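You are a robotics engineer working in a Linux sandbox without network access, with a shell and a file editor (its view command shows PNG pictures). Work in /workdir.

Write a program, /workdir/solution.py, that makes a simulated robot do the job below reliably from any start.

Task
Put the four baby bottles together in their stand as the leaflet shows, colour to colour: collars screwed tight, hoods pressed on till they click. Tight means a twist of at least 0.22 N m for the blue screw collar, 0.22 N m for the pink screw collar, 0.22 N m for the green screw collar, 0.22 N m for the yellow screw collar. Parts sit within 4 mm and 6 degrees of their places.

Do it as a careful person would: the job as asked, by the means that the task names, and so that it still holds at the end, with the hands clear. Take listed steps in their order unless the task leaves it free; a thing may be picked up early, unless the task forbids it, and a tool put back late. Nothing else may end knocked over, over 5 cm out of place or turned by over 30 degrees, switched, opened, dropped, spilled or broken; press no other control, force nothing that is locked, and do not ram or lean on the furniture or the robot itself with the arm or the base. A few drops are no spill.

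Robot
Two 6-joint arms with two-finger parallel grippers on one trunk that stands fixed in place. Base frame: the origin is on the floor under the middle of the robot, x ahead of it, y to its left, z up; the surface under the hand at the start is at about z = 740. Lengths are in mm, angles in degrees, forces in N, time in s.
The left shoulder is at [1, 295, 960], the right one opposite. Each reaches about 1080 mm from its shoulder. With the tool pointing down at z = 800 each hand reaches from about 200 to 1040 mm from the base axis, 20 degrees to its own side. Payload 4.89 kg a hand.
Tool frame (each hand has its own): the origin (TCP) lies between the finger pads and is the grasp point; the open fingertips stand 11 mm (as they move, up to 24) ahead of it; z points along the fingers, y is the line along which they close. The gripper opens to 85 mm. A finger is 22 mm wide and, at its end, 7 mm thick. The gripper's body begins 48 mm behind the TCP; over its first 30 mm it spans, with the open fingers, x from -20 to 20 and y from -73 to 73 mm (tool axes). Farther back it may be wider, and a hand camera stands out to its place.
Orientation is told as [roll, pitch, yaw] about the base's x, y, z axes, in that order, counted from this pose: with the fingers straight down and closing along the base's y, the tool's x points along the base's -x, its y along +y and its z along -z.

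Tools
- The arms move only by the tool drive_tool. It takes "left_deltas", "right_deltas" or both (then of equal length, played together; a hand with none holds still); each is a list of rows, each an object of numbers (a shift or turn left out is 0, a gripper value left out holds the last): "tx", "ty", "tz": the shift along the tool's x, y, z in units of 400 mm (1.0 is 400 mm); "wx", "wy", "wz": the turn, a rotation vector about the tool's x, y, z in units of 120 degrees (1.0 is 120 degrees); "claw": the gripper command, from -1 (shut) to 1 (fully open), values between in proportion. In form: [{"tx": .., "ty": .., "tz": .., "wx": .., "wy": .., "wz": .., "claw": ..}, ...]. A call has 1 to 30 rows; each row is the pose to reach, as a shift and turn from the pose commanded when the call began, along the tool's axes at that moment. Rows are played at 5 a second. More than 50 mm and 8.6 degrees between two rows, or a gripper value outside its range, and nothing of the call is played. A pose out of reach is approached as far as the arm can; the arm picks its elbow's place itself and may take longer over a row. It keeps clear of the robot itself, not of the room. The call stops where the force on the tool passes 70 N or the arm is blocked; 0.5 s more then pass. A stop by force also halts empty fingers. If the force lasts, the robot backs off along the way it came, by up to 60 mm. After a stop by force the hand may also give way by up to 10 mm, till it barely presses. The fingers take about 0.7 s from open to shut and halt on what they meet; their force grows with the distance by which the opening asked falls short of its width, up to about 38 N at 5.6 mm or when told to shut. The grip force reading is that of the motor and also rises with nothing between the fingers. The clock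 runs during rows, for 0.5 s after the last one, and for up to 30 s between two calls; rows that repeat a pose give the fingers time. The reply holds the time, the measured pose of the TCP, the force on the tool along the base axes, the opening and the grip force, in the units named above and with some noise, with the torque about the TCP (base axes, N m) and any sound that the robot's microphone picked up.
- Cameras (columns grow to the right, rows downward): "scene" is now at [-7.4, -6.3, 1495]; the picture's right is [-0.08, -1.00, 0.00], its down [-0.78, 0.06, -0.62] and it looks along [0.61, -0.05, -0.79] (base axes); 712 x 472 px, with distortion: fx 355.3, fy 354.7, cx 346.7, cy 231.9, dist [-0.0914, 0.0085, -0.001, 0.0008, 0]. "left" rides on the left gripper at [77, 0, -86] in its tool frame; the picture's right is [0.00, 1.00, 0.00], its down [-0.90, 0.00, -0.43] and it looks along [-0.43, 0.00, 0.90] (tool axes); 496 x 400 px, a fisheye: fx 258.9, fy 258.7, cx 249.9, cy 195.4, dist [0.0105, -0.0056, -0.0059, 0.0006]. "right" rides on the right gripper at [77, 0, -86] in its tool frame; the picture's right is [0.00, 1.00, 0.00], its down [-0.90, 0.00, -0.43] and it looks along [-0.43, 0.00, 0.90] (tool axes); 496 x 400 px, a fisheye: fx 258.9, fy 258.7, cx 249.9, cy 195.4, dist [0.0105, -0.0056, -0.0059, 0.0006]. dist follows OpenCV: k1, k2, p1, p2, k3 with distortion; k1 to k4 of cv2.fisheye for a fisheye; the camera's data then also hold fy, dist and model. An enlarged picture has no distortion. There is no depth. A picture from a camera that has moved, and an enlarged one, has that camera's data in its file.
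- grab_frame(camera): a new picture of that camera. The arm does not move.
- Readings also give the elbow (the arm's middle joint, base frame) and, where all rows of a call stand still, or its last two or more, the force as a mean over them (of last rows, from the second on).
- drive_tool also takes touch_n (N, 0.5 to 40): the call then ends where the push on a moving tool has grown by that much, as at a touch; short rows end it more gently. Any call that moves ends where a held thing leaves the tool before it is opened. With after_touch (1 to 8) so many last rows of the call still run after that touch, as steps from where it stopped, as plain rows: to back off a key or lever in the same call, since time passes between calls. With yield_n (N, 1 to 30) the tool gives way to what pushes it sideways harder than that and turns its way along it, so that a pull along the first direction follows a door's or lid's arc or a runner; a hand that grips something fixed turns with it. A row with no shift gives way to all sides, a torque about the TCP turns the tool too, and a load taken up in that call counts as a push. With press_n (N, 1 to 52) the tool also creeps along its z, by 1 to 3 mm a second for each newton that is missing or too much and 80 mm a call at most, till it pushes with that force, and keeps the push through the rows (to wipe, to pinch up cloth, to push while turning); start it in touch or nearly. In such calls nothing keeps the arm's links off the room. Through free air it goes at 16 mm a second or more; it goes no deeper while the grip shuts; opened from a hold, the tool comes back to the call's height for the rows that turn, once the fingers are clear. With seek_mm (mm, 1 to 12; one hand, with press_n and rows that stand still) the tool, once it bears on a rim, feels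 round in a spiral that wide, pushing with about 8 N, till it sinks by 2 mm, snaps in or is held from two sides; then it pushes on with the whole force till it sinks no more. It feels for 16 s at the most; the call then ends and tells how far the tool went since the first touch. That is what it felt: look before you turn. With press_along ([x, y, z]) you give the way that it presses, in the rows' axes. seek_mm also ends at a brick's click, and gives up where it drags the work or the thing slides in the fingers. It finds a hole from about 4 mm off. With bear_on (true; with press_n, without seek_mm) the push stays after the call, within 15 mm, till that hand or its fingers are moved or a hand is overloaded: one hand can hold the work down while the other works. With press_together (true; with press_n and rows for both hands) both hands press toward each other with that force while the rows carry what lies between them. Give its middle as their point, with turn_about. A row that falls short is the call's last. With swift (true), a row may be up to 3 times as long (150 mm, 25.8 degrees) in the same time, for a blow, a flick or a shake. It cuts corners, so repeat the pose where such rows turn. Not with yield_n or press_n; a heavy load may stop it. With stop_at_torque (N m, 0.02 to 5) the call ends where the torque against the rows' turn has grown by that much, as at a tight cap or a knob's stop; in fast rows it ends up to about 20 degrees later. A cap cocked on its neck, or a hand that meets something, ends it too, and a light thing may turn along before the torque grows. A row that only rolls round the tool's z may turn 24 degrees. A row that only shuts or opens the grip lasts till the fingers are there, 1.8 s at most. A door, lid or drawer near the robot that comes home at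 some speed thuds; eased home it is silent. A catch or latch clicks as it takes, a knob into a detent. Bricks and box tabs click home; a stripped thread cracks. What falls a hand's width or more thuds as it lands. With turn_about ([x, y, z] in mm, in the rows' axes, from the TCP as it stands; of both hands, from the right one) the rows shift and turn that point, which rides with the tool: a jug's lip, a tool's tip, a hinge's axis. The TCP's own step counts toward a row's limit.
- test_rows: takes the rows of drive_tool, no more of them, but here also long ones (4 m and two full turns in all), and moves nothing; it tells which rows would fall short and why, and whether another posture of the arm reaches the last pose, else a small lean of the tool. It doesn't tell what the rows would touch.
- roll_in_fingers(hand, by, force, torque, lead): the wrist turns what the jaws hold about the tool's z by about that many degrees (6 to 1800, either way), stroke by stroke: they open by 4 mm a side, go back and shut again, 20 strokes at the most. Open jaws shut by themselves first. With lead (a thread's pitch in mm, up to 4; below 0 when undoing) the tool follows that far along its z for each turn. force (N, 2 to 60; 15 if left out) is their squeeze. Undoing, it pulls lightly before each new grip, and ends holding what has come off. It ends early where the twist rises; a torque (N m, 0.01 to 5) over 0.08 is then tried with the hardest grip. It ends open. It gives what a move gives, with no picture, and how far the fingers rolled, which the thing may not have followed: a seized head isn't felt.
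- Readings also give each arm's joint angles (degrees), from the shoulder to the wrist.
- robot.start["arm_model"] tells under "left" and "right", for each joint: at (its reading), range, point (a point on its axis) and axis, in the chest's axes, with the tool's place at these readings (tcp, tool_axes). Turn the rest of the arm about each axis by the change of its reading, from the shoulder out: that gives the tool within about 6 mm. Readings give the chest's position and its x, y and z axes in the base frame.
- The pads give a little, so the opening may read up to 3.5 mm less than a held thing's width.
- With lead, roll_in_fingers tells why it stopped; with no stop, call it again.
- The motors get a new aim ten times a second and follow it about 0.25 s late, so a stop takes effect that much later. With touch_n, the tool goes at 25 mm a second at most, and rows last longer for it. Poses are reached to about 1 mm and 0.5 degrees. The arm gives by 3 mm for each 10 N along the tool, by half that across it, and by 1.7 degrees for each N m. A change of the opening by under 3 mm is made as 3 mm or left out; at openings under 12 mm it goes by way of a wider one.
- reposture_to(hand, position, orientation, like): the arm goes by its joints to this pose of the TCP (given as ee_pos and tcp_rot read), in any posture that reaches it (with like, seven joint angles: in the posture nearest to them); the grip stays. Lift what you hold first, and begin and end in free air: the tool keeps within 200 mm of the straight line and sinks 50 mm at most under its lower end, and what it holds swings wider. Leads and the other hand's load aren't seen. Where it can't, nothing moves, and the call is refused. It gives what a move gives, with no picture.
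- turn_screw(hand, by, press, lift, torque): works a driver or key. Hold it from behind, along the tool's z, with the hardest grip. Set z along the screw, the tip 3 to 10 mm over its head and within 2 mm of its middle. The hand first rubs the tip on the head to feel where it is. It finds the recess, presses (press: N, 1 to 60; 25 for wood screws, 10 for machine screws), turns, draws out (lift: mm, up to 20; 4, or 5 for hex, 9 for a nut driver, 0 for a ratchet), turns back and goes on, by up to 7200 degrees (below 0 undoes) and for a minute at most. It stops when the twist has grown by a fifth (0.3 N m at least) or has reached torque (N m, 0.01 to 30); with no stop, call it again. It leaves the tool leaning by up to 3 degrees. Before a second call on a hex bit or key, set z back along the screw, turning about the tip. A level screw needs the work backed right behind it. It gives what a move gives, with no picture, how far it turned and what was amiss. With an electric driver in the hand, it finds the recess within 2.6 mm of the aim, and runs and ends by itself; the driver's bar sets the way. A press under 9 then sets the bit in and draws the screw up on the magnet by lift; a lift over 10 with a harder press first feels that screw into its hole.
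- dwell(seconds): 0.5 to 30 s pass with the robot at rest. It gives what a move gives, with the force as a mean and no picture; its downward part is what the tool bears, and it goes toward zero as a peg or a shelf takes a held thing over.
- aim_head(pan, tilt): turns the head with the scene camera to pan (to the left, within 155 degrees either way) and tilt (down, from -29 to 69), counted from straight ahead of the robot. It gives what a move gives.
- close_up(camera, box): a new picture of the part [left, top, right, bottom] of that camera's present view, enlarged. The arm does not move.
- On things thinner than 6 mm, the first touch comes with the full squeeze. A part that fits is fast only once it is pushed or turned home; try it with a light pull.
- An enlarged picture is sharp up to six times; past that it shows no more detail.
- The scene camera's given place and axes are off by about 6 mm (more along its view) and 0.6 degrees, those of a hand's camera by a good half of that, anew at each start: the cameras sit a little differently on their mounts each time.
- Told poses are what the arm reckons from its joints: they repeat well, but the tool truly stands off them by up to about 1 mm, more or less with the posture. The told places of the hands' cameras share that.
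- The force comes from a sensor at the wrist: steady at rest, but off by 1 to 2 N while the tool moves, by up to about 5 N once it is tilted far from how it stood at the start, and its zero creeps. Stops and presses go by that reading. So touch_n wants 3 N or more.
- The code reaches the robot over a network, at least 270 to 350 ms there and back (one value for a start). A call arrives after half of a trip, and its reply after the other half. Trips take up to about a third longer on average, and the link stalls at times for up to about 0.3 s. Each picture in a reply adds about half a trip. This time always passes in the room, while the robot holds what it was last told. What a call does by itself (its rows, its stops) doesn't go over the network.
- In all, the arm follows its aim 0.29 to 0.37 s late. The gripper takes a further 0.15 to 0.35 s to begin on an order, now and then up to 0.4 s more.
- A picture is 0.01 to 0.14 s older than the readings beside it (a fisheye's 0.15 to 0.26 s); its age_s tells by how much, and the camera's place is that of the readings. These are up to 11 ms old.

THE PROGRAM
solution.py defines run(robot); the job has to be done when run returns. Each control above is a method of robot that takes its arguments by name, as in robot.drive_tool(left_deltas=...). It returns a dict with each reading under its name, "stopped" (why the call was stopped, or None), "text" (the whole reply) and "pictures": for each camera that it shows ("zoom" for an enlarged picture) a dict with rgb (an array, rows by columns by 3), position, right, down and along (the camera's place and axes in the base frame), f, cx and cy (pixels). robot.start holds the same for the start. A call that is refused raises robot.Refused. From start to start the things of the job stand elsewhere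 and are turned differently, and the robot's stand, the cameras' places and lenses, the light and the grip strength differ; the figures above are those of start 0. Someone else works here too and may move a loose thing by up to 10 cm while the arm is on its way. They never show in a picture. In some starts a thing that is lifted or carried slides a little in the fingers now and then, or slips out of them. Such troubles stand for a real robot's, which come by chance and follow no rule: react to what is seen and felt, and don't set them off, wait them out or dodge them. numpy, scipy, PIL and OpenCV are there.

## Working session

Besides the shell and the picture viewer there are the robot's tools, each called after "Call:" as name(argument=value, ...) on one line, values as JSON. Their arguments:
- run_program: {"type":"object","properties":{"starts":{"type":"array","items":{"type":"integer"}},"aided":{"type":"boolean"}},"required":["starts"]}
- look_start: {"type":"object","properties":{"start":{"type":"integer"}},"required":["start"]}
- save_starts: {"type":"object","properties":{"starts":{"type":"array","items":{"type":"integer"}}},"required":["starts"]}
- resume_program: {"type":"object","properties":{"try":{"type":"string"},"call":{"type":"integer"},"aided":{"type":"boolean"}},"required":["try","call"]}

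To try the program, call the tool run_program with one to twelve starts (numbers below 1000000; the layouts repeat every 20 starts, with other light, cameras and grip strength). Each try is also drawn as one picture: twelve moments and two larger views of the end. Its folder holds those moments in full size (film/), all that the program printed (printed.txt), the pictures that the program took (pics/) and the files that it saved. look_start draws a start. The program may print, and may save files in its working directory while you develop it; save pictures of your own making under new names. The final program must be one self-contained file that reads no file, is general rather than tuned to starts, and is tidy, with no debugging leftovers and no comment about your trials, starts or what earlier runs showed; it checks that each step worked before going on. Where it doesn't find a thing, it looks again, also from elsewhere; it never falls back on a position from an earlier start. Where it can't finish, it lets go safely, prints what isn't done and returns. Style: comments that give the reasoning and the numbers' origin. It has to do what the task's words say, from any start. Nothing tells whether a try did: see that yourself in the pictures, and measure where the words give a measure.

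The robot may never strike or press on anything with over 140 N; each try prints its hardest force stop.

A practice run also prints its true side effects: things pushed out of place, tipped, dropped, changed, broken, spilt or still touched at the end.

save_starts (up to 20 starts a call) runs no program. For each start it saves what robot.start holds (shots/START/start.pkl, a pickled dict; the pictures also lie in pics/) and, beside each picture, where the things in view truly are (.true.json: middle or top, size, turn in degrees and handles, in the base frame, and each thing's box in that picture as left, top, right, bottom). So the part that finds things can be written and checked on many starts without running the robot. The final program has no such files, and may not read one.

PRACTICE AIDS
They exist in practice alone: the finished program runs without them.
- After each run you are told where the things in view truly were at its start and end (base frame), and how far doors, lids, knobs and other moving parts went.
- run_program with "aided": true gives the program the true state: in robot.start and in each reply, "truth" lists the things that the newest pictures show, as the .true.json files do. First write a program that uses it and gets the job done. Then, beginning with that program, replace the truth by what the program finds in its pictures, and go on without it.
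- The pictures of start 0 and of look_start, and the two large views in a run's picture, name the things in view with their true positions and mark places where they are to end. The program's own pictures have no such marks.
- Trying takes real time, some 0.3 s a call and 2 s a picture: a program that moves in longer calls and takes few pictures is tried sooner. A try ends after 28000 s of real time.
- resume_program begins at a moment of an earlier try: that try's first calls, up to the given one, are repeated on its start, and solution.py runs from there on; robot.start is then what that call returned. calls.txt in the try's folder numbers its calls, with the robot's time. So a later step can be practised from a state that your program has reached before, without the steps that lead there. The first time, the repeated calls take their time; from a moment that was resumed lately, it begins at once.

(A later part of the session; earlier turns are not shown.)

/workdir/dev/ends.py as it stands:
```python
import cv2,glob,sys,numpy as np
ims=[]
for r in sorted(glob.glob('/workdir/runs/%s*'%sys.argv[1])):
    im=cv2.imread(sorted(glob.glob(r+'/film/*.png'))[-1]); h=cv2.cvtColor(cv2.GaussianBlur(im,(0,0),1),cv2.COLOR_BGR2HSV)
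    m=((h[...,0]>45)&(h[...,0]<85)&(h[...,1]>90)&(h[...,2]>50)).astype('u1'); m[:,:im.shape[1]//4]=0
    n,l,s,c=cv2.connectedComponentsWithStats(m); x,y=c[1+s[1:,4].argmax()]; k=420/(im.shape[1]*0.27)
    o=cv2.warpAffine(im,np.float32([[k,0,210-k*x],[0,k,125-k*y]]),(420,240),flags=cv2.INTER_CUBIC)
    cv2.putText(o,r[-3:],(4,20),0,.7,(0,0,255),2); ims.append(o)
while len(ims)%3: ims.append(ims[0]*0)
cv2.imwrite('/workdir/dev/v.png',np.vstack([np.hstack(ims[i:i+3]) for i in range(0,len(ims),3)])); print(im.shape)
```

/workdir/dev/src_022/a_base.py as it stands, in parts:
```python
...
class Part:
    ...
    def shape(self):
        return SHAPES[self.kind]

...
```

Call:
run_program(starts=[230,238,237,234,244,241,243,245,246,247,249,232])

```text
start 230: the program ran to its end; ended at 1443 s after 579 calls; force stops 0; side effects: none; picture: runs/024_start230/film.png
truly, at the start (base frame, mm): bottle stand middle [540.0, -40.0, 763.0], turned -90.0 degrees; blue baby bottle middle [762.0, 228.0, 790.0], turned 168.0 degrees; air vent middle [342.0, 323.0, 756.0], turned 30.0 degrees; teat middle [343.0, -135.0, 765.0], turned -59.0 degrees; pink baby bottle middle [676.0, -311.0, 797.0], turned -13.0 degrees; air vent middle [355.0, 11.0, 756.0], turned -165.0 degrees; teat middle [339.0, -70.0, 765.0], turned -84.0 degrees; green baby bottle middle [586.0, 258.0, 797.0], turned -144.0 degrees; air vent middle [420.0, -52.0, 756.0], turned -9.0 degrees; teat middle [476.0, 184.0, 765.0], turned 143.0 degrees; yellow baby bottle middle [668.0, -92.0, 797.0], turned -70.0 degrees; air vent middle [356.0, -414.0, 756.0], turned -80.0 degrees; teat middle [486.0, -235.0, 765.0], turned -38.0 degrees; blue screw collar middle [320.0, -235.0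, 755.0], turned 160.0 degrees; blue bottle hood middle [664.0, 87.0, 770.0], turned 0.0 degrees; pink screw collar middle [385.0, 145.0, 757.0], turned 33.0 degrees
truly, at the end (base frame, mm): bottle stand middle [539.0, -40.0, 763.0], turned -90.0 degrees; blue baby bottle middle [539.0, 78.0, 807.0], turned 132.0 degrees; air vent middle [539.0, -1.0, 857.0], turned 16.0 degrees; teat middle [539.0, -157.0, 879.0], turned -75.0 degrees; pink baby bottle middle [539.0, -1.0, 807.0], turned 18.0 degrees; air vent middle [539.0, 78.0, 857.0], turned -134.0 degrees; teat middle [539.0, -78.0, 879.0], turned -101.0 degrees; green baby bottle middle [539.0, -78.0, 807.0], turned 155.0 degrees; air vent middle [539.0, -157.0, 857.0], turned -25.0 degrees; teat middle [539.0, 78.0, 879.0], turned 143.0 degrees; yellow baby bottle middle [539.0, -157.0, 807.0], turned -70.0 degrees; air vent middle [539.0, -78.0, 857.0], turned -37.0 degrees; teat middle [539.0, -1.0, 879.0], turned -10.0 degrees; blue screw collar middle [539.0, 78.0, 857.0], turned -69.0 degrees; blue bottle hood middle [539.0, 78.0, 882.0], turned -14.0 degrees; pink screw collar middle [539.0, -1.0, 857.0], turned -32.0 degrees
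69 s: the bottles
249 s: the vents
The vent has slid in the fingers; setting it down to take it anew.
434 s: the teats
579 s: the collars
The blue collar is tight at 0.35 N m.
The pink collar is tight at 0.53 N m.
The green collar is tight at 0.39 N m.
The yellow collar is tight at 0.39 N m.
1235 s: the hoods
All four bottles are assembled.

start 238: the program ran to its end; ended at 1394 s after 596 calls; force stops 0; side effects: none; picture: runs/024_start238/film.png
truly, at the start (base frame, mm): bottle stand middle [640.0, -90.0, 763.0], turned -90.0 degrees; blue baby bottle middle [865.0, 146.0, 790.0], turned 42.0 degrees; air vent middle [423.0, 75.0, 754.0], turned -101.0 degrees; teat middle [512.0, -208.0, 765.0], turned -117.0 degrees; pink baby bottle middle [727.0, -226.0, 797.0], turned 109.0 degrees; air vent middle [610.0, 137.0, 756.0], turned 164.0 degrees; teat middle [550.0, 161.0, 765.0], turned 62.0 degrees; green baby bottle middle [772.0, -138.0, 797.0], turned -66.0 degrees; air vent middle [560.0, -505.0, 754.0], turned -105.0 degrees; teat middle [432.0, -246.0, 765.0], turned 126.0 degrees; yellow baby bottle middle [674.0, -486.0, 797.0], turned -52.0 degrees; air vent middle [448.0, -424.0, 756.0], turned -114.0 degrees; teat middle [420.0, -112.0, 763.0], turned 81.0 degrees; blue screw collar middle [530.0, -285.0, 757.0], turned -179.0 degrees; blue bottle hood middle [875.0, 232.0, 763.0], turned 151.0 degrees; pink screw collar middle [437.0, -47.0, 757.0], turned 104.0 degrees
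truly, at the end (base frame, mm): bottle stand middle [640.0, -89.0, 763.0], turned -90.0 degrees; blue baby bottle middle [640.0, 28.0, 807.0], turned 88.0 degrees; air vent middle [641.0, 28.0, 857.0], turned -132.0 degrees; teat middle [640.0, -206.0, 879.0], turned -125.0 degrees; pink baby bottle middle [641.0, -50.0, 807.0], turned 124.0 degrees; air vent middle [641.0, -51.0, 857.0], turned 146.0 degrees; teat middle [640.0, 28.0, 879.0], turned 47.0 degrees; green baby bottle middle [640.0, -128.0, 807.0], turned -36.0 degrees; air vent middle [639.0, -128.0, 857.0], turned -45.0 degrees; teat middle [639.0, -128.0, 879.0], turned 135.0 degrees; yellow baby bottle middle [640.0, -206.0, 807.0], turned -18.0 degrees; air vent middle [640.0, -206.0, 857.0], turned -84.0 degrees; teat middle [640.0, -51.0, 879.0], turned 96.0 degrees; blue screw collar middle [640.0, 28.0, 857.0], turned -165.0 degrees; blue bottle hood middle [640.0, 28.0, 882.0], turned 101.0 degrees; pink screw collar middle [641.0, -50.0, 857.0], turned 79.0 degrees
70 s: the bottles
242 s: the vents
427 s: the teats
570 s: the collars
The blue collar is tight at 0.45 N m.
The pink collar is tight at 0.38 N m.
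The green collar is tight at 0.52 N m.
The yellow collar is tight at 0.40 N m.
1191 s: the hoods
All four bottles are assembled.

start 237: the program ran to its end; ended at 1403 s after 560 calls; force stops 0; side effects: none; picture: runs/024_start237/film.png
truly, at the start (base frame, mm): bottle stand middle [540.0, -40.0, 763.0], turned -90.0 degrees; blue baby bottle middle [708.0, 431.0, 764.0], turned 158.0 degrees; air vent middle [521.0, 266.0, 756.0], turned 133.0 degrees; teat middle [460.0, 85.0, 765.0], turned 55.0 degrees; pink baby bottle middle [584.0, -245.0, 797.0], turned -124.0 degrees; air vent middle [392.0, 277.0, 756.0], turned 71.0 degrees; teat middle [374.0, 113.0, 765.0], turned -62.0 degrees; green baby bottle middle [572.0, 182.0, 797.0], turned 40.0 degrees; air vent middle [355.0, -257.0, 756.0], turned -46.0 degrees; teat middle [318.0, -2.0, 762.0], turned -41.0 degrees; yellow baby bottle middle [596.0, -360.0, 797.0], turned 147.0 degrees; air vent middle [464.0, -331.0, 756.0], turned 52.0 degrees; teat middle [393.0, -79.0, 765.0], turned 72.0 degrees; blue screw collar middle [321.0, -98.0, 756.0], turned -12.0 degrees; blue bottle hood middle [641.0, 7.0, 770.0], turned -5.0 degrees; pink screw collar middle [460.0, 158.0, 757.0], turned -94.0 degrees
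truly, at the end (base frame, mm): bottle stand middle [539.0, -40.0, 763.0], turned -90.0 degrees; blue baby bottle middle [539.0, 77.0, 807.0], turned 129.0 degrees; air vent middle [540.0, -1.0, 857.0], turned 101.0 degrees; teat middle [540.0, 0.0, 879.0], turned 68.0 degrees; pink baby bottle middle [540.0, -1.0, 807.0], turned -80.0 degrees; air vent middle [539.0, 77.0, 857.0], turned 56.0 degrees; teat middle [539.0, 77.0, 879.0], turned -48.0 degrees; green baby bottle middle [540.0, -79.0, 807.0], turned -6.0 degrees; air vent middle [539.0, -156.0, 857.0], turned -28.0 degrees; teat middle [540.0, -79.0, 879.0], turned -27.0 degrees; yellow baby bottle middle [539.0, -156.0, 807.0], turned 179.0 degrees; air vent middle [540.0, -79.0, 857.0], turned 65.0 degrees; teat middle [539.0, -156.0, 879.0], turned 55.0 degrees; blue screw collar middle [539.0, 77.0, 857.0], turned -3.0 degrees; blue bottle hood middle [539.0, 77.0, 882.0], turned 41.0 degrees; pink screw collar middle [540.0, -1.0, 857.0], turned -152.0 degrees
62 s: the bottles
257 s: the vents
407 s: the teats
555 s: the collars
The blue collar is tight at 0.35 N m.
The pink collar is tight at 0.35 N m.
The green collar is tight at 0.33 N m.
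The yellow collar is tight at 0.47 N m.
1184 s: the hoods
All four bottles are assembled.

start 234: the program ran to its end; ended at 1356 s after 563 calls; force stops 0; side effects: none; picture: runs/024_start234/film.png
truly, at the start (base frame, mm): bottle stand middle [740.0, 10.0, 763.0], turned -90.0 degrees; blue baby bottle middle [833.0, 126.0, 797.0], turned -89.0 degrees; air vent middle [538.0, 331.0, 756.0], turned 46.0 degrees; teat middle [547.0, 238.0, 765.0], turned 84.0 degrees; pink baby bottle middle [821.0, -388.0, 797.0], turned -47.0 degrees; air vent middle [710.0, 396.0, 756.0], turned -176.0 degrees; teat middle [550.0, -6.0, 765.0], turned 131.0 degrees; green baby bottle middle [828.0, -16.0, 797.0], turned 2.0 degrees; air vent middle [546.0, -114.0, 756.0], turned -34.0 degrees; teat middle [648.0, 54.0, 765.0], turned -122.0 degrees; yellow baby bottle middle [955.0, -230.0, 790.0], turned 34.0 degrees; air vent middle [611.0, -310.0, 756.0], turned -94.0 degrees; teat middle [615.0, -395.0, 765.0], turned 92.0 degrees; blue screw collar middle [683.0, -251.0, 757.0], turned 165.0 degrees; blue bottle hood middle [828.0, 386.0, 770.0], turned 80.0 degrees; pink screw collar middle [639.0, 252.0, 757.0], turned -168.0 degrees
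truly, at the end (base frame, mm): bottle stand middle [740.0, 10.0, 763.0], turned -90.0 degrees; blue baby bottle middle [739.0, 126.0, 807.0], turned -75.0 degrees; air vent middle [739.0, 126.0, 857.0], turned 29.0 degrees; teat middle [739.0, 126.0, 879.0], turned 64.0 degrees; pink baby bottle middle [739.0, 49.0, 807.0], turned 13.0 degrees; air vent middle [739.0, 48.0, 857.0], turned 155.0 degrees; teat middle [739.0, 48.0, 879.0], turned 144.0 degrees; green baby bottle middle [739.0, -29.0, 807.0], turned 3.0 degrees; air vent middle [739.0, -29.0, 857.0], turned -33.0 degrees; teat middle [739.0, -29.0, 879.0], turned -137.0 degrees; yellow baby bottle middle [740.0, -107.0, 807.0], turned 64.0 degrees; air vent middle [740.0, -107.0, 857.0], turned -82.0 degrees; teat middle [740.0, -107.0, 879.0], turned 120.0 degrees; blue screw collar middle [739.0, 126.0, 857.0], turned 62.0 degrees; blue bottle hood middle [739.0, 126.0, 882.0], turned 65.0 degrees; pink screw collar middle [739.0, 49.0, 857.0], turned 129.0 degrees
62 s: the bottles
242 s: the vents
388 s: the teats
530 s: the collars
The blue collar is tight at 0.47 N m.
The pink collar is tight at 0.41 N m.
The green collar is tight at 0.47 N m.
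The yellow collar is tight at 0.39 N m.
1149 s: the hoods
All four bottles are assembled.

start 244: the program ran to its end; ended at 1544 s after 608 calls; force stops 0; side effects: none; picture: runs/024_start244/film.png
truly, at the start (base frame, mm): bottle stand middle [540.0, 10.0, 763.0], turned -90.0 degrees; blue baby bottle middle [765.0, 269.0, 764.0], turned 93.0 degrees; air vent middle [321.0, 273.0, 753.0], turned 3.0 degrees; teat middle [464.0, 289.0, 765.0], turned -37.0 degrees; pink baby bottle middle [762.0, -376.0, 790.0], turned -89.0 degrees; air vent middle [342.0, -21.0, 756.0], turned 148.0 degrees; teat middle [491.0, 224.0, 765.0], turned 87.0 degrees; green baby bottle middle [773.0, 358.0, 764.0], turned 96.0 degrees; air vent middle [339.0, -326.0, 756.0], turned 155.0 degrees; teat middle [434.0, 46.0, 765.0], turned 138.0 degrees; yellow baby bottle middle [753.0, -261.0, 764.0], turned 87.0 degrees; air vent middle [351.0, -88.0, 756.0], turned -6.0 degrees; teat middle [359.0, 70.0, 765.0], turned 33.0 degrees; blue screw collar middle [364.0, -170.0, 757.0], turned 134.0 degrees; blue bottle hood middle [550.0, 250.0, 770.0], turned -90.0 degrees; pink screw collar middle [328.0, 401.0, 756.0], turned 150.0 degrees
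truly, at the end (base frame, mm): bottle stand middle [539.0, 11.0, 763.0], turned -90.0 degrees; blue baby bottle middle [540.0, 128.0, 807.0], turned 109.0 degrees; air vent middle [540.0, 50.0, 857.0], turned -31.0 degrees; teat middle [539.0, 129.0, 879.0], turned -51.0 degrees; pink baby bottle middle [540.0, 50.0, 807.0], turned -13.0 degrees; air vent middle [540.0, 128.0, 857.0], turned 176.0 degrees; teat middle [540.0, -27.0, 879.0], turned 55.0 degrees; green baby bottle middle [540.0, -28.0, 807.0], turned 17.0 degrees; air vent middle [540.0, -27.0, 857.0], turned -160.0 degrees; teat middle [540.0, -106.0, 879.0], turned 108.0 degrees; yellow baby bottle middle [540.0, -106.0, 807.0], turned 175.0 degrees; air vent middle [540.0, -106.0, 857.0], turned -22.0 degrees; teat middle [540.0, 50.0, 879.0], turned 32.0 degrees; blue screw collar middle [540.0, 128.0, 857.0], turned 147.0 degrees; blue bottle hood middle [540.0, 128.0, 882.0], turned -106.0 degrees; pink screw collar middle [540.0, 50.0, 857.0], turned 88.0 degrees
69 s: the bottles
366 s: the vents
538 s: the teats
679 s: the collars
The blue collar is tight at 0.41 N m.
The pink collar is tight at 0.46 N m.
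The green collar is tight at 0.47 N m.
The yellow collar is tight at 0.58 N m.
1326 s: the hoods
All four bottles are assembled.

start 241: the program ran to its end; ended at 1424 s after 568 calls; force stops 0; side effects: none; picture: runs/024_start241/film.png
truly, at the start (base frame, mm): bottle stand middle [540.0, 10.0, 763.0], turned -90.0 degrees; blue baby bottle middle [687.0, 364.0, 797.0], turned 70.0 degrees; air vent middle [337.0, 332.0, 756.0], turned -15.0 degrees; teat middle [404.0, 326.0, 765.0], turned 30.0 degrees; pink baby bottle middle [654.0, -157.0, 797.0], turned -157.0 degrees; air vent middle [338.0, -73.0, 756.0], turned -38.0 degrees; teat middle [407.0, -1.0, 765.0], turned -170.0 degrees; green baby bottle middle [662.0, 57.0, 797.0], turned -112.0 degrees; air vent middle [455.0, 8.0, 756.0], turned -90.0 degrees; teat middle [341.0, 110.0, 765.0], turned -109.0 degrees; yellow baby bottle middle [635.0, -270.0, 797.0], turned 31.0 degrees; air vent middle [427.0, -154.0, 756.0], turned -21.0 degrees; teat middle [319.0, -6.0, 762.0], turned 43.0 degrees; blue screw collar middle [390.0, -404.0, 757.0], turned 44.0 degrees; blue bottle hood middle [556.0, 429.0, 769.0], turned 95.0 degrees; pink screw collar middle [417.0, 417.0, 757.0], turned -100.0 degrees
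truly, at the end (base frame, mm): bottle stand middle [539.0, 9.0, 763.0], turned -90.0 degrees; blue baby bottle middle [540.0, 126.0, 807.0], turned 55.0 degrees; air vent middle [540.0, 48.0, 857.0], turned -63.0 degrees; teat middle [539.0, 126.0, 879.0], turned -2.0 degrees; pink baby bottle middle [540.0, 48.0, 807.0], turned -111.0 degrees; air vent middle [539.0, -108.0, 857.0], turned -53.0 degrees; teat middle [539.0, -30.0, 879.0], turned 176.0 degrees; green baby bottle middle [539.0, -30.0, 807.0], turned -159.0 degrees; air vent middle [539.0, 126.0, 857.0], turned -92.0 degrees; teat middle [539.0, 48.0, 879.0], turned -111.0 degrees; yellow baby bottle middle [539.0, -108.0, 807.0], turned 47.0 degrees; air vent middle [539.0, -30.0, 857.0], turned 9.0 degrees; teat middle [539.0, -107.0, 879.0], turned 55.0 degrees; blue screw collar middle [540.0, 126.0, 857.0], turned 157.0 degrees; blue bottle hood middle [540.0, 126.0, 882.0], turned -4.0 degrees; pink screw collar middle [540.0, 48.0, 857.0], turned -165.0 degrees
72 s: the bottles
264 s: the vents
313 s: the vent is not where it was
427 s: the teats
572 s: the collars
The blue collar is tight at 0.67 N m.
The pink collar is tight at 0.44 N m.
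The green collar is tight at 0.36 N m.
The yellow collar is tight at 0.42 N m.
1206 s: the hoods
All four bottles are assembled.

start 243: the program ran to its end; ended at 1531 s after 599 calls; force stops 0; side effects: none; picture: runs/024_start243/film.png
truly, at the start (base frame, mm): bottle stand middle [540.0, 10.0, 763.0], turned -90.0 degrees; blue baby bottle middle [767.0, 359.0, 764.0], turned 86.0 degrees; air vent middle [367.0, 25.0, 756.0], turned 81.0 degrees; teat middle [365.0, -47.0, 765.0], turned -1.0 degrees; pink baby bottle middle [658.0, -170.0, 797.0], turned -179.0 degrees; air vent middle [340.0, 289.0, 756.0], turned -13.0 degrees; teat middle [331.0, -232.0, 765.0], turned 14.0 degrees; green baby bottle middle [635.0, 489.0, 764.0], turned -177.0 degrees; air vent middle [531.0, -229.0, 756.0], turned -178.0 degrees; teat middle [321.0, -177.0, 763.0], turned 1.0 degrees; yellow baby bottle middle [605.0, -300.0, 797.0], turned -70.0 degrees; air vent middle [502.0, -389.0, 756.0], turned 121.0 degrees; teat middle [455.0, -82.0, 765.0], turned -70.0 degrees; blue screw collar middle [527.0, -319.0, 757.0], turned 135.0 degrees; blue bottle hood middle [657.0, 60.0, 770.0], turned -3.0 degrees; pink screw collar middle [409.0, 152.0, 757.0], turned 112.0 degrees
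truly, at the end (base frame, mm): bottle stand middle [539.0, 11.0, 763.0], turned -90.0 degrees; blue baby bottle middle [539.0, 128.0, 807.0], turned 131.0 degrees; air vent middle [539.0, 128.0, 857.0], turned 109.0 degrees; teat middle [540.0, -106.0, 879.0], turned -3.0 degrees; pink baby bottle middle [539.0, 50.0, 807.0], turned -148.0 degrees; air vent middle [539.0, 50.0, 857.0], turned -42.0 degrees; teat middle [538.0, -27.0, 879.0], turned -2.0 degrees; green baby bottle middle [539.0, -28.0, 807.0], turned 138.0 degrees; air vent middle [539.0, -27.0, 857.0], turned -147.0 degrees; teat middle [539.0, 50.0, 879.0], turned -28.0 degrees; yellow baby bottle middle [540.0, -106.0, 807.0], turned -11.0 degrees; air vent middle [540.0, -106.0, 857.0], turned 151.0 degrees; teat middle [539.0, 128.0, 879.0], turned -55.0 degrees; blue screw collar middle [539.0, 128.0, 857.0], turned 143.0 degrees; blue bottle hood middle [539.0, 128.0, 882.0], turned -3.0 degrees; pink screw collar middle [539.0, 50.0, 857.0], turned 68.0 degrees
70 s: the bottles
355 s: the vents
499 s: the teats
515 s: the teat is not where it was
678 s: the collars
The blue collar is tight at 0.37 N m.
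The pink collar is tight at 0.44 N m.
The green collar is tight at 0.38 N m.
The yellow collar is tight at 0.48 N m.
1325 s: the hoods
All four bottles are assembled.

start 245: the program ran to its end; ended at 1414 s after 554 calls; force stops 0; side effects: none; picture: runs/024_start245/film.png
truly, at the start (base frame, mm): bottle stand middle [632.0, 24.0, 763.0], turned 85.0 degrees; blue baby bottle middle [689.0, 325.0, 797.0], turned -71.0 degrees; air vent middle [495.0, 428.0, 753.0], turned 114.0 degrees; teat middle [433.0, 434.0, 762.0], turned -116.0 degrees; pink baby bottle middle [650.0, -282.0, 797.0], turned -13.0 degrees; air vent middle [409.0, 100.0, 756.0], turned 147.0 degrees; teat middle [504.0, 53.0, 765.0], turned 156.0 degrees; green baby bottle middle [635.0, 250.0, 797.0], turned -90.0 degrees; air vent middle [476.0, -391.0, 756.0], turned -164.0 degrees; teat middle [476.0, 268.0, 765.0], turned 76.0 degrees; yellow baby bottle middle [598.0, -392.0, 797.0], turned -170.0 degrees; air vent middle [395.0, -399.0, 756.0], turned 11.0 degrees; teat middle [471.0, 179.0, 765.0], turned 48.0 degrees; blue screw collar middle [414.0, -187.0, 757.0], turned -172.0 degrees; blue bottle hood middle [560.0, 279.0, 770.0], turned -132.0 degrees; pink screw collar middle [358.0, 199.0, 757.0], turned 89.0 degrees
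truly, at the end (base frame, mm): bottle stand middle [632.0, 26.0, 763.0], turned 85.0 degrees; blue baby bottle middle [621.0, -91.0, 807.0], turned -131.0 degrees; air vent middle [635.0, 65.0, 857.0], turned 19.0 degrees; teat middle [644.0, 143.0, 879.0], turned 134.0 degrees; pink baby bottle middle [629.0, -13.0, 807.0], turned 34.0 degrees; air vent middle [643.0, 143.0, 857.0], turned 158.0 degrees; teat middle [621.0, -91.0, 879.0], turned 142.0 degrees; green baby bottle middle [636.0, 65.0, 807.0], turned -104.0 degrees; air vent middle [628.0, -13.0, 857.0], turned -120.0 degrees; teat middle [635.0, 65.0, 879.0], turned 62.0 degrees; yellow baby bottle middle [643.0, 142.0, 807.0], turned -112.0 degrees; air vent middle [621.0, -91.0, 857.0], turned 40.0 degrees; teat middle [629.0, -13.0, 879.0], turned 32.0 degrees; blue screw collar middle [621.0, -91.0, 857.0], turned 166.0 degrees; blue bottle hood middle [621.0, -91.0, 882.0], turned -170.0 degrees; pink screw collar middle [629.0, -13.0, 857.0], turned 23.0 degrees
69 s: the bottles
260 s: the vents
419 s: the teats
566 s: the collars
The blue collar is tight at 0.36 N m.
The pink collar is tight at 0.35 N m.
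The green collar is tight at 0.33 N m.
The yellow collar is tight at 0.36 N m.
1190 s: the hoods
All four bottles are assembled.

start 246: the program ran to its end; ended at 1502 s after 603 calls; force stops 0; side effects: none; picture: runs/024_start246/film.png
truly, at the start (base frame, mm): bottle stand middle [590.0, -90.0, 763.0], turned -90.0 degrees; blue baby bottle middle [593.0, 146.0, 797.0], turned 91.0 degrees; air vent middle [382.0, 317.0, 754.0], turned -56.0 degrees; teat middle [371.0, -187.0, 763.0], turned 139.0 degrees; pink baby bottle middle [733.0, -349.0, 797.0], turned 109.0 degrees; air vent middle [448.0, 261.0, 756.0], turned 3.0 degrees; teat middle [425.0, 113.0, 765.0], turned 163.0 degrees; green baby bottle middle [714.0, 121.0, 797.0], turned 137.0 degrees; air vent middle [506.0, -37.0, 756.0], turned -83.0 degrees; teat middle [478.0, -171.0, 765.0], turned -127.0 degrees; yellow baby bottle middle [826.0, -457.0, 764.0], turned 95.0 degrees; air vent middle [445.0, -294.0, 756.0], turned -149.0 degrees; teat middle [367.0, -46.0, 762.0], turned -144.0 degrees; blue screw collar middle [526.0, -331.0, 757.0], turned 44.0 degrees; blue bottle hood middle [793.0, 256.0, 763.0], turned 55.0 degrees; pink screw collar middle [515.0, 150.0, 757.0], turned -90.0 degrees
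truly, at the end (base frame, mm): bottle stand middle [590.0, -89.0, 763.0], turned -90.0 degrees; blue baby bottle middle [591.0, 28.0, 807.0], turned 75.0 degrees; air vent middle [591.0, -50.0, 857.0], turned -38.0 degrees; teat middle [590.0, -128.0, 879.0], turned 155.0 degrees; pink baby bottle middle [591.0, -50.0, 807.0], turned 153.0 degrees; air vent middle [590.0, 28.0, 857.0], turned -26.0 degrees; teat middle [590.0, 28.0, 879.0], turned 161.0 degrees; green baby bottle middle [590.0, -128.0, 807.0], turned 152.0 degrees; air vent middle [590.0, -128.0, 857.0], turned -101.0 degrees; teat middle [590.0, -207.0, 879.0], turned -127.0 degrees; yellow baby bottle middle [590.0, -206.0, 807.0], turned 51.0 degrees; air vent middle [590.0, -207.0, 857.0], turned -135.0 degrees; teat middle [591.0, -50.0, 879.0], turned -117.0 degrees; blue screw collar middle [591.0, 28.0, 857.0], turned 53.0 degrees; blue bottle hood middle [591.0, 28.0, 882.0], turned 10.0 degrees; pink screw collar middle [591.0, -50.0, 857.0], turned -137.0 degrees
62 s: the bottles
319 s: the vents
506 s: the teats
658 s: the collars
The blue collar is tight at 0.65 N m.
The pink collar is tight at 0.34 N m.
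The green collar is tight at 0.34 N m.
The yellow collar is tight at 0.35 N m.
1288 s: the hoods
All four bottles are assembled.

start 247: the program ran to its end; ended at 1683 s after 668 calls; force stops 0; side effects: none; picture: runs/024_start247/film.png
truly, at the start (base frame, mm): bottle stand middle [654.0, -134.0, 763.0], turned 92.0 degrees; blue baby bottle middle [621.0, 119.0, 797.0], turned 104.0 degrees; air vent middle [529.0, 89.0, 756.0], turned 18.0 degrees; teat middle [481.0, -81.0, 765.0], turned 165.0 degrees; pink baby bottle middle [645.0, -570.0, 764.0], turned -177.0 degrees; air vent middle [383.0, -94.0, 756.0], turned 53.0 degrees; teat middle [369.0, -34.0, 762.0], turned 90.0 degrees; green baby bottle middle [705.0, 129.0, 797.0], turned 77.0 degrees; air vent middle [519.0, -179.0, 756.0], turned 56.0 degrees; teat middle [425.0, -287.0, 765.0], turned -16.0 degrees; yellow baby bottle middle [688.0, -495.0, 797.0], turned -174.0 degrees; air vent middle [433.0, -506.0, 754.0], turned 15.0 degrees; teat middle [395.0, -438.0, 765.0], turned -149.0 degrees; blue screw collar middle [528.0, -248.0, 757.0], turned 69.0 degrees; blue bottle hood middle [652.0, 305.0, 770.0], turned -93.0 degrees; pink screw collar middle [442.0, 151.0, 757.0], turned -123.0 degrees
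truly, at the end (base frame, mm): bottle stand middle [654.0, -134.0, 763.0], turned 92.0 degrees; blue baby bottle middle [658.0, -251.0, 807.0], turned 30.0 degrees; air vent middle [649.0, -17.0, 857.0], turned 2.0 degrees; teat middle [652.0, -95.0, 879.0], turned 150.0 degrees; pink baby bottle middle [656.0, -174.0, 807.0], turned -19.0 degrees; air vent middle [659.0, -251.0, 857.0], turned 24.0 degrees; teat middle [649.0, -17.0, 879.0], turned 118.0 degrees; green baby bottle middle [652.0, -95.0, 807.0], turned 46.0 degrees; air vent middle [656.0, -174.0, 857.0], turned 25.0 degrees; teat middle [658.0, -251.0, 879.0], turned -14.0 degrees; yellow baby bottle middle [649.0, -17.0, 807.0], turned -135.0 degrees; air vent middle [652.0, -95.0, 857.0], turned 108.0 degrees; teat middle [656.0, -174.0, 879.0], turned -125.0 degrees; blue screw collar middle [658.0, -251.0, 857.0], turned 79.0 degrees; blue bottle hood middle [658.0, -251.0, 882.0], turned 56.0 degrees; pink screw collar middle [656.0, -174.0, 857.0], turned -163.0 degrees
69 s: the bottles
343 s: the vents
534 s: the teats
582 s: the teat is not where it was
694 s: the collars
The pink collar has slid in the fingers; setting it down to take it anew.
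The blue collar is tight at 0.33 N m.
The pink collar is tight at 0.34 N m.
The green collar is tight at 0.42 N m.
The yellow collar is tight at 0.36 N m.
1364 s: the hoods
1492 s: the left arm stopped: stopped in row 9 (left hand): the held thing left the tool; the commanded pose is now the measured one
All four bottles are assembled.

start 249: the program ran to its end; ended at 1551 s after 608 calls; force stops 0; side effects: none; picture: runs/024_start249/film.png
truly, at the start (base frame, mm): bottle stand middle [840.0, 10.0, 763.0], turned -90.0 degrees; blue baby bottle middle [929.0, 382.0, 797.0], turned 101.0 degrees; air vent middle [653.0, 127.0, 756.0], turned -49.0 degrees; teat middle [631.0, 341.0, 765.0], turned -79.0 degrees; pink baby bottle middle [871.0, -230.0, 797.0], turned 135.0 degrees; air vent middle [645.0, 279.0, 756.0], turned -11.0 degrees; teat middle [753.0, 197.0, 765.0], turned 64.0 degrees; green baby bottle middle [938.0, 181.0, 797.0], turned -87.0 degrees; air vent middle [675.0, -379.0, 756.0], turned 93.0 degrees; teat middle [691.0, 197.0, 765.0], turned 174.0 degrees; yellow baby bottle middle [1073.0, -290.0, 790.0], turned -115.0 degrees; air vent middle [704.0, -174.0, 756.0], turned -178.0 degrees; teat middle [741.0, -391.0, 765.0], turned 37.0 degrees; blue screw collar middle [674.0, -309.0, 757.0], turned 94.0 degrees; blue bottle hood middle [931.0, 49.0, 770.0], turned 53.0 degrees; pink screw collar middle [754.0, 327.0, 757.0], turned 141.0 degrees
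truly, at the end (base frame, mm): bottle stand middle [840.0, 11.0, 763.0], turned -90.0 degrees; blue baby bottle middle [840.0, 128.0, 807.0], turned 86.0 degrees; air vent middle [840.0, 50.0, 857.0], turned 27.0 degrees; teat middle [840.0, 49.0, 879.0], turned -4.0 degrees; pink baby bottle middle [840.0, 50.0, 807.0], turned 165.0 degrees; air vent middle [840.0, 128.0, 857.0], turned -22.0 degrees; teat middle [840.0, -27.0, 879.0], turned -28.0 degrees; green baby bottle middle [839.0, -27.0, 807.0], turned -164.0 degrees; air vent middle [839.0, -105.0, 857.0], turned 121.0 degrees; teat middle [840.0, 128.0, 879.0], turned 171.0 degrees; yellow baby bottle middle [839.0, -105.0, 807.0], turned -86.0 degrees; air vent middle [840.0, -27.0, 857.0], turned 106.0 degrees; teat middle [839.0, -105.0, 879.0], turned 35.0 degrees; blue screw collar middle [840.0, 128.0, 857.0], turned 91.0 degrees; blue bottle hood middle [840.0, 128.0, 882.0], turned 113.0 degrees; pink screw collar middle [840.0, 50.0, 857.0], turned -170.0 degrees
72 s: the bottles
270 s: the vents
289 s: the vent is not where it was
462 s: the teats
655 s: the collars
The blue collar is tight at 0.37 N m.
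The pink collar is tight at 0.39 N m.
The green collar is tight at 0.34 N m.
The yellow collar is tight at 0.33 N m.
1316 s: the hoods
All four bottles are assembled.

start 232: the program ran to its end; ended at 1373 s after 587 calls; force stops 0; side effects: none; picture: runs/024_start232/film.png
truly, at the start (base frame, mm): bottle stand middle [490.0, 10.0, 763.0], turned -90.0 degrees; blue baby bottle middle [609.0, 332.0, 797.0], turned 147.0 degrees; air vent middle [299.0, 205.0, 756.0], turned 66.0 degrees; teat middle [400.0, 125.0, 765.0], turned 4.0 degrees; pink baby bottle middle [711.0, -312.0, 790.0], turned -82.0 degrees; air vent middle [311.0, 141.0, 756.0], turned 102.0 degrees; teat middle [272.0, -141.0, 763.0], turned 135.0 degrees; green baby bottle middle [516.0, 289.0, 797.0], turned -63.0 degrees; air vent middle [308.0, 80.0, 756.0], turned -9.0 degrees; teat middle [367.0, 36.0, 765.0], turned 76.0 degrees; yellow baby bottle middle [584.0, -280.0, 797.0], turned -67.0 degrees; air vent middle [481.0, -409.0, 753.0], turned -84.0 degrees; teat middle [304.0, -73.0, 765.0], turned -131.0 degrees; blue screw collar middle [349.0, -217.0, 757.0], turned 47.0 degrees; blue bottle hood middle [584.0, 17.0, 770.0], turned -86.0 degrees; pink screw collar middle [389.0, 308.0, 757.0], turned -45.0 degrees
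truly, at the end (base frame, mm): bottle stand middle [490.0, 10.0, 763.0], turned -90.0 degrees; blue baby bottle middle [489.0, 127.0, 807.0], turned 132.0 degrees; air vent middle [489.0, -29.0, 857.0], turned 54.0 degrees; teat middle [489.0, 127.0, 879.0], turned 15.0 degrees; pink baby bottle middle [490.0, 50.0, 807.0], turned -17.0 degrees; air vent middle [489.0, 127.0, 857.0], turned 133.0 degrees; teat middle [489.0, -29.0, 879.0], turned -72.0 degrees; green baby bottle middle [490.0, -29.0, 807.0], turned -117.0 degrees; air vent middle [490.0, 51.0, 857.0], turned -5.0 degrees; teat middle [489.0, 51.0, 879.0], turned 91.0 degrees; yellow baby bottle middle [490.0, -107.0, 807.0], turned -53.0 degrees; air vent middle [490.0, -107.0, 857.0], turned -13.0 degrees; teat middle [490.0, -107.0, 879.0], turned -147.0 degrees; blue screw collar middle [489.0, 127.0, 857.0], turned 50.0 degrees; blue bottle hood middle [489.0, 127.0, 882.0], turned -56.0 degrees; pink screw collar middle [490.0, 50.0, 857.0], turned -109.0 degrees
58 s: the bottles
225 s: the vents
313 s: the vent is not where it was
421 s: the teats
569 s: the collars
The blue collar is tight at 0.35 N m.
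The pink collar is tight at 0.36 N m.
The green collar is tight at 0.39 N m.
The yellow collar is tight at 0.55 N m.
1180 s: the hoods
All four bottles are assembled.
```

```bash
cd /workdir && export OMP_NUM_THREADS=1 && python3 dev/ends.py 024 && ls runs/024_start247 runs/024_start247/film && grep -n "" runs/024_start247/calls.txt | awk '{ if (NR>575) print }' | cut -c1-220 | head -100
```

```text
(400, 640, 3)
runs/024_start247:
calls.txt
film
film.png
pics
printed.txt
solution.py

runs/024_start247/film:
00_0s.png
01_38s.png
02_76s.png
03_159s.png
04_237s.png
05_329s.png
06_510s.png
07_706s.png
08_977s.png
09_1226s.png
10_1487s.png
11_1683s.png
576:576 1464.8 s drive_tool
577:577 1466.1 s drive_tool
578:578 1471.0 s drive_tool
579:579 1474.2 s drive_tool
580:580 1474.6 s close_up
581:581 1475.2 s close_up
582:582 1478.2 s drive_tool
583:583 1478.5 s close_up
584:584 1480.7 s drive_tool
585:585 1484.3 s drive_tool
586:586 1486.8 s drive_tool
587:587 1488.1 s dwell
588:588 1489.5 s drive_tool
589:589 1492.3 s drive_tool
590:590 1494.6 s dwell
591:591 1498.2 s drive_tool
592:592 1498.6 s close_up
593:593 1504.0 s drive_tool
594:594 1504.3 s close_up
595:595 1510.4 s drive_tool
596:596 1510.7 s close_up
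597:597 1511.4 s close_up
598:598 1516.3 s drive_tool
599:599 1516.6 s close_up
600:600 1517.3 s close_up
601:601 1535.4 s drive_tool
602:602 1539.8 s drive_tool
603:603 1540.2 s close_up
604:604 1549.3 s drive_tool
605:605 1552.9 s drive_tool
606:606 1555.4 s drive_tool
607:607 1556.7 s dwell
608:608 1558.0 s drive_tool
609:609 1563.0 s drive_tool
610:610 1566.8 s drive_tool
611:611 1567.1 s close_up
612:612 1568.9 s drive_tool
613:613 1572.0 s drive_tool
614:614 1573.8 s drive_tool
615:615 1575.5 s drive_tool
616:616 1580.9 s drive_tool
617:617 1585.7 s drive_tool
618:618 1586.0 s close_up
619:619 1586.6 s close_up
620:620 1589.7 s drive_tool
621:621 1590.0 s close_up
622:622 1591.9 s drive_tool
623:623 1595.5 s drive_tool
624:624 1597.3 s drive_tool
625:625 1598.7 s dwell
626:626 1600.1 s drive_tool
627:627 1604.3 s drive_tool
628:628 1604.7 s close_up
629:629 1607.0 s drive_tool
630:630 1609.4 s drive_tool
631:631 1611.2 s drive_tool
632:632 1612.8 s drive_tool
633:633 1614.1 s drive_tool
634:634 1614.4 s close_up
635:635 1616.9 s drive_tool
636:636 1617.2 s close_up
637:637 1619.6 s drive_tool
638:638 1620.9 s dwell
639:639 1623.7 s drive_tool
640:640 1625.6 s drive_tool
641:641 1627.0 s drive_tool
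642:642 1630.6 s drive_tool
643:643 1634.6 s drive_tool
644:644 1634.9 s close_up
645:645 1635.4 s close_up
646:646 1640.9 s drive_tool
647:647 1641.2 s close_up
648:648 1643.1 s drive_tool
649:649 1646.7 s drive_tool
650:650 1648.5 s drive_tool
651:651 1649.8 s dwell
652:652 1651.2 s drive_tool
653:653 1654.8 s drive_tool
654:654 1655.2 s close_up
655:655 1657.1 s drive_tool
656:656 1659.7 s drive_tool
657:657 1661.6 s drive_tool
658:658 1663.2 s drive_tool
659:659 1664.5 s drive_tool
660:660 1664.9 s close_up
661:661 1667.6 s drive_tool
662:662 1668.0 s close_up
663:663 1670.6 s drive_tool
664:664 1672.0 s dwell
665:665 1674.5 s drive_tool
666:666 1676.3 s drive_tool
667:667 1677.7 s drive_tool
668:668 1682.6 s drive_tool
```

View /workdir/runs/024_start247/film.png

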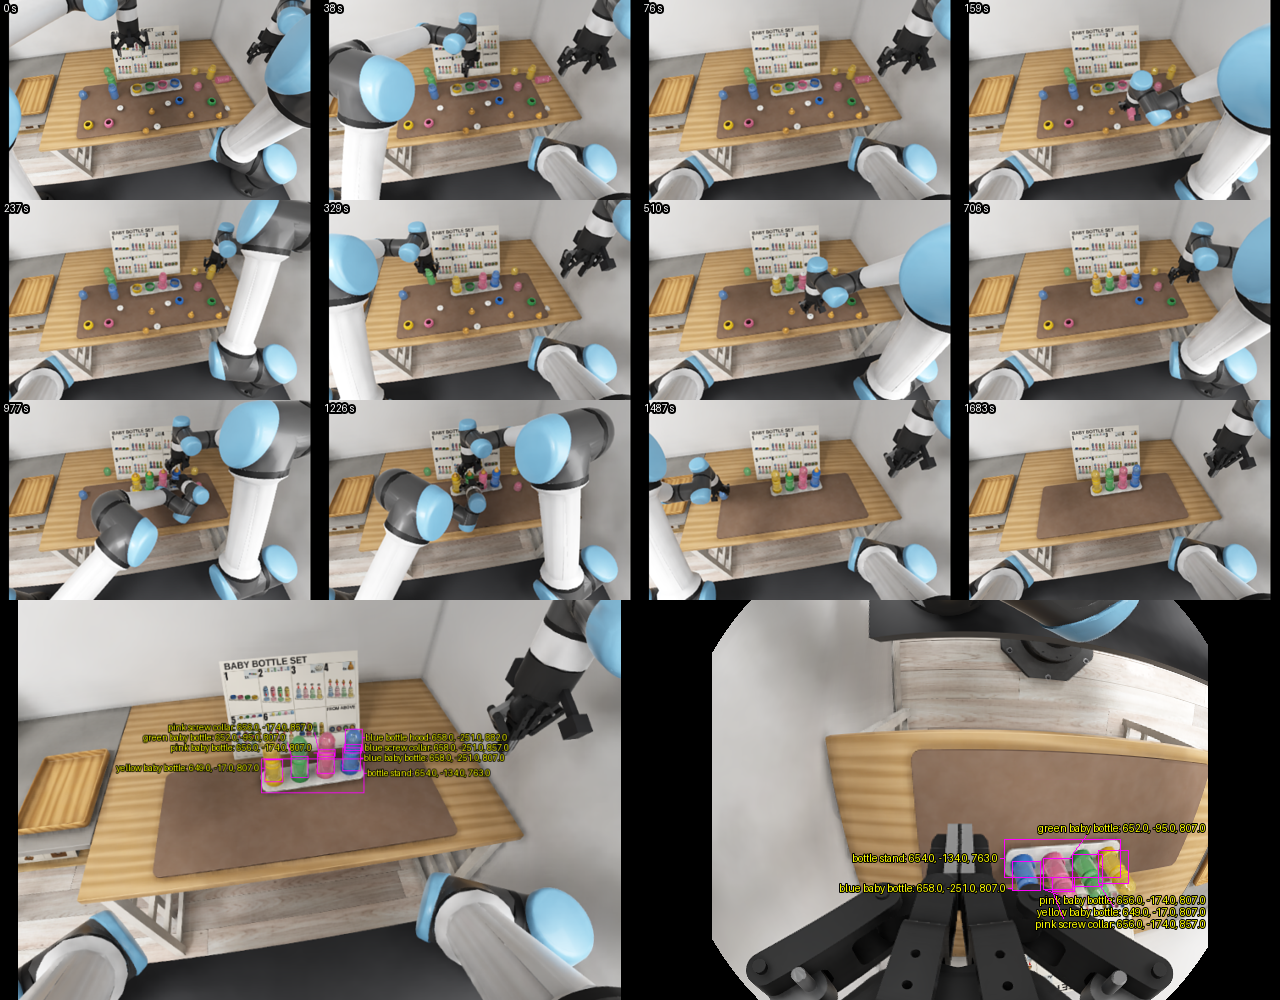

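View /workdir/dev/v.png

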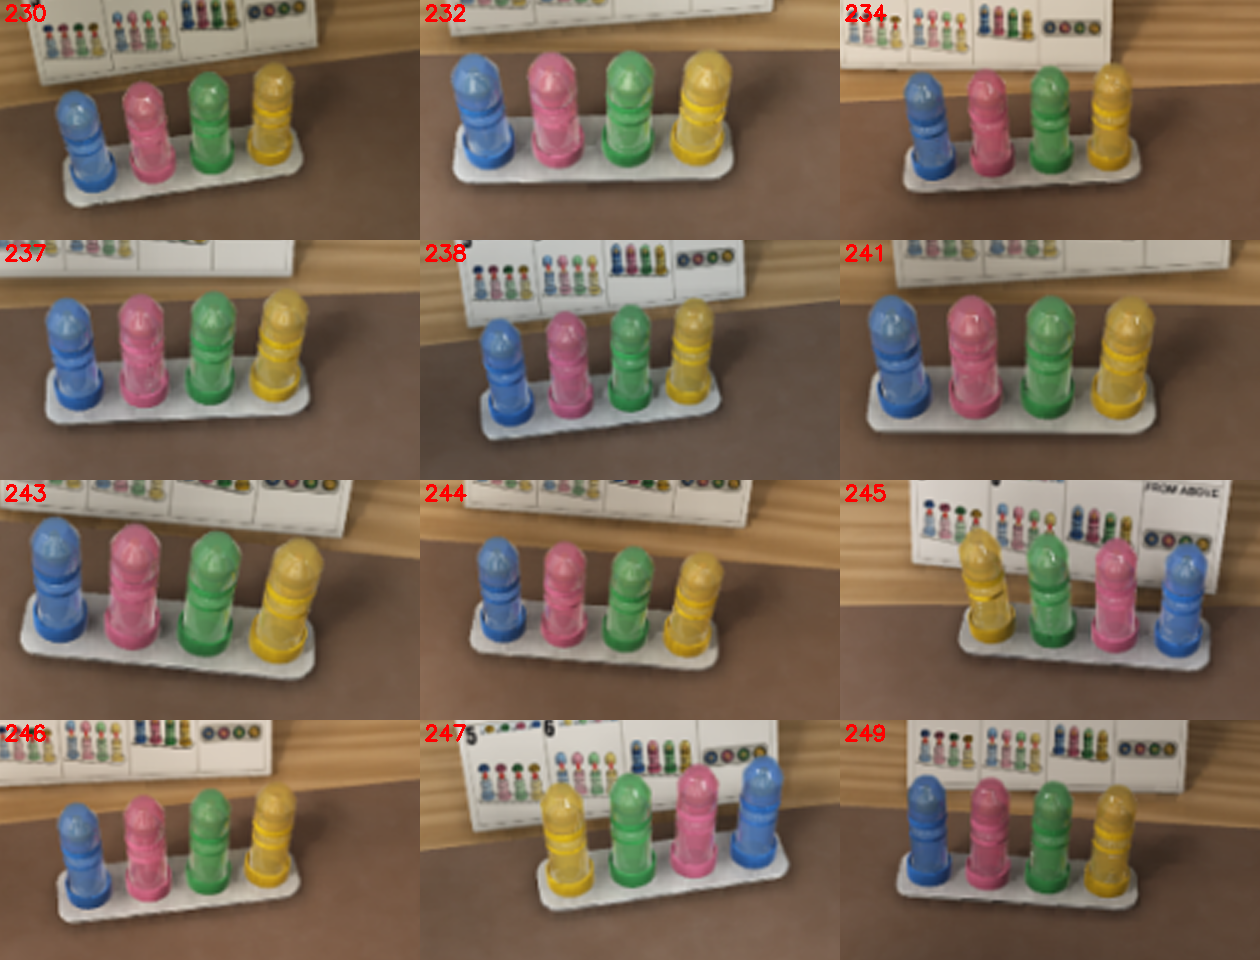

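```bash
cd /workdir && ls runs/024_start247/pics | grep png | tail -45; cmp solution.py runs/024_start247/solution.py && echo same; cp solution.py dev/final_024.py; rm -rf dev/src_024; cp -r dev/src dev/src_024
```

```text
520_zoom.png
522_zoom.png
526_zoom.png
547_zoom.png
549_zoom.png
551_zoom.png
555_zoom.png
576_zoom.png
579_zoom.png
580_zoom.png
582_zoom.png
583_zoom.png
585_zoom.png
592_zoom.png
598_zoom.png
601_zoom.png
608_zoom.png
609_zoom.png
611_zoom.png
618_zoom.png
624_zoom.png
626_zoom.png
634_zoom.png
635_zoom.png
637_zoom.png
647_zoom.png
649_zoom.png
651_zoom.png
652_zoom.png
654_zoom.png
655_zoom.png
658_zoom.png
667_zoom.png
674_zoom.png
675_zoom.png
677_zoom.png
684_zoom.png
690_zoom.png
692_zoom.png
700_zoom.png
701_zoom.png
703_zoom.png
711_zoom.png
717_zoom.png
719_zoom.png
same
```

```bash
cd /workdir && python3 - <<'E'
import cv2,numpy as np
ims=[]
for n in (634,635,637,647,649,651,652,654,655,658,667,674):
    im=cv2.imread(f'runs/024_start247/pics/{n}_zoom.png')
    s=min(400/im.shape[1],300/im.shape[0]); im=cv2.resize(im,None,fx=s,fy=s,interpolation=cv2.INTER_AREA)
    c=np.zeros((300,400,3),np.uint8); c[:im.shape[0],:im.shape[1]]=im[:300,:400]
    cv2.putText(c,str(n),(4,20),0,0.7,(0,0,255),2); ims.append(c)
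cv2.imwrite('dev/v.png',np.vstack([np.hstack(ims[i:i+4]) for i in (0,4,8)]))
E
```

```text
(no output)
```

View /workdir/dev/v.png

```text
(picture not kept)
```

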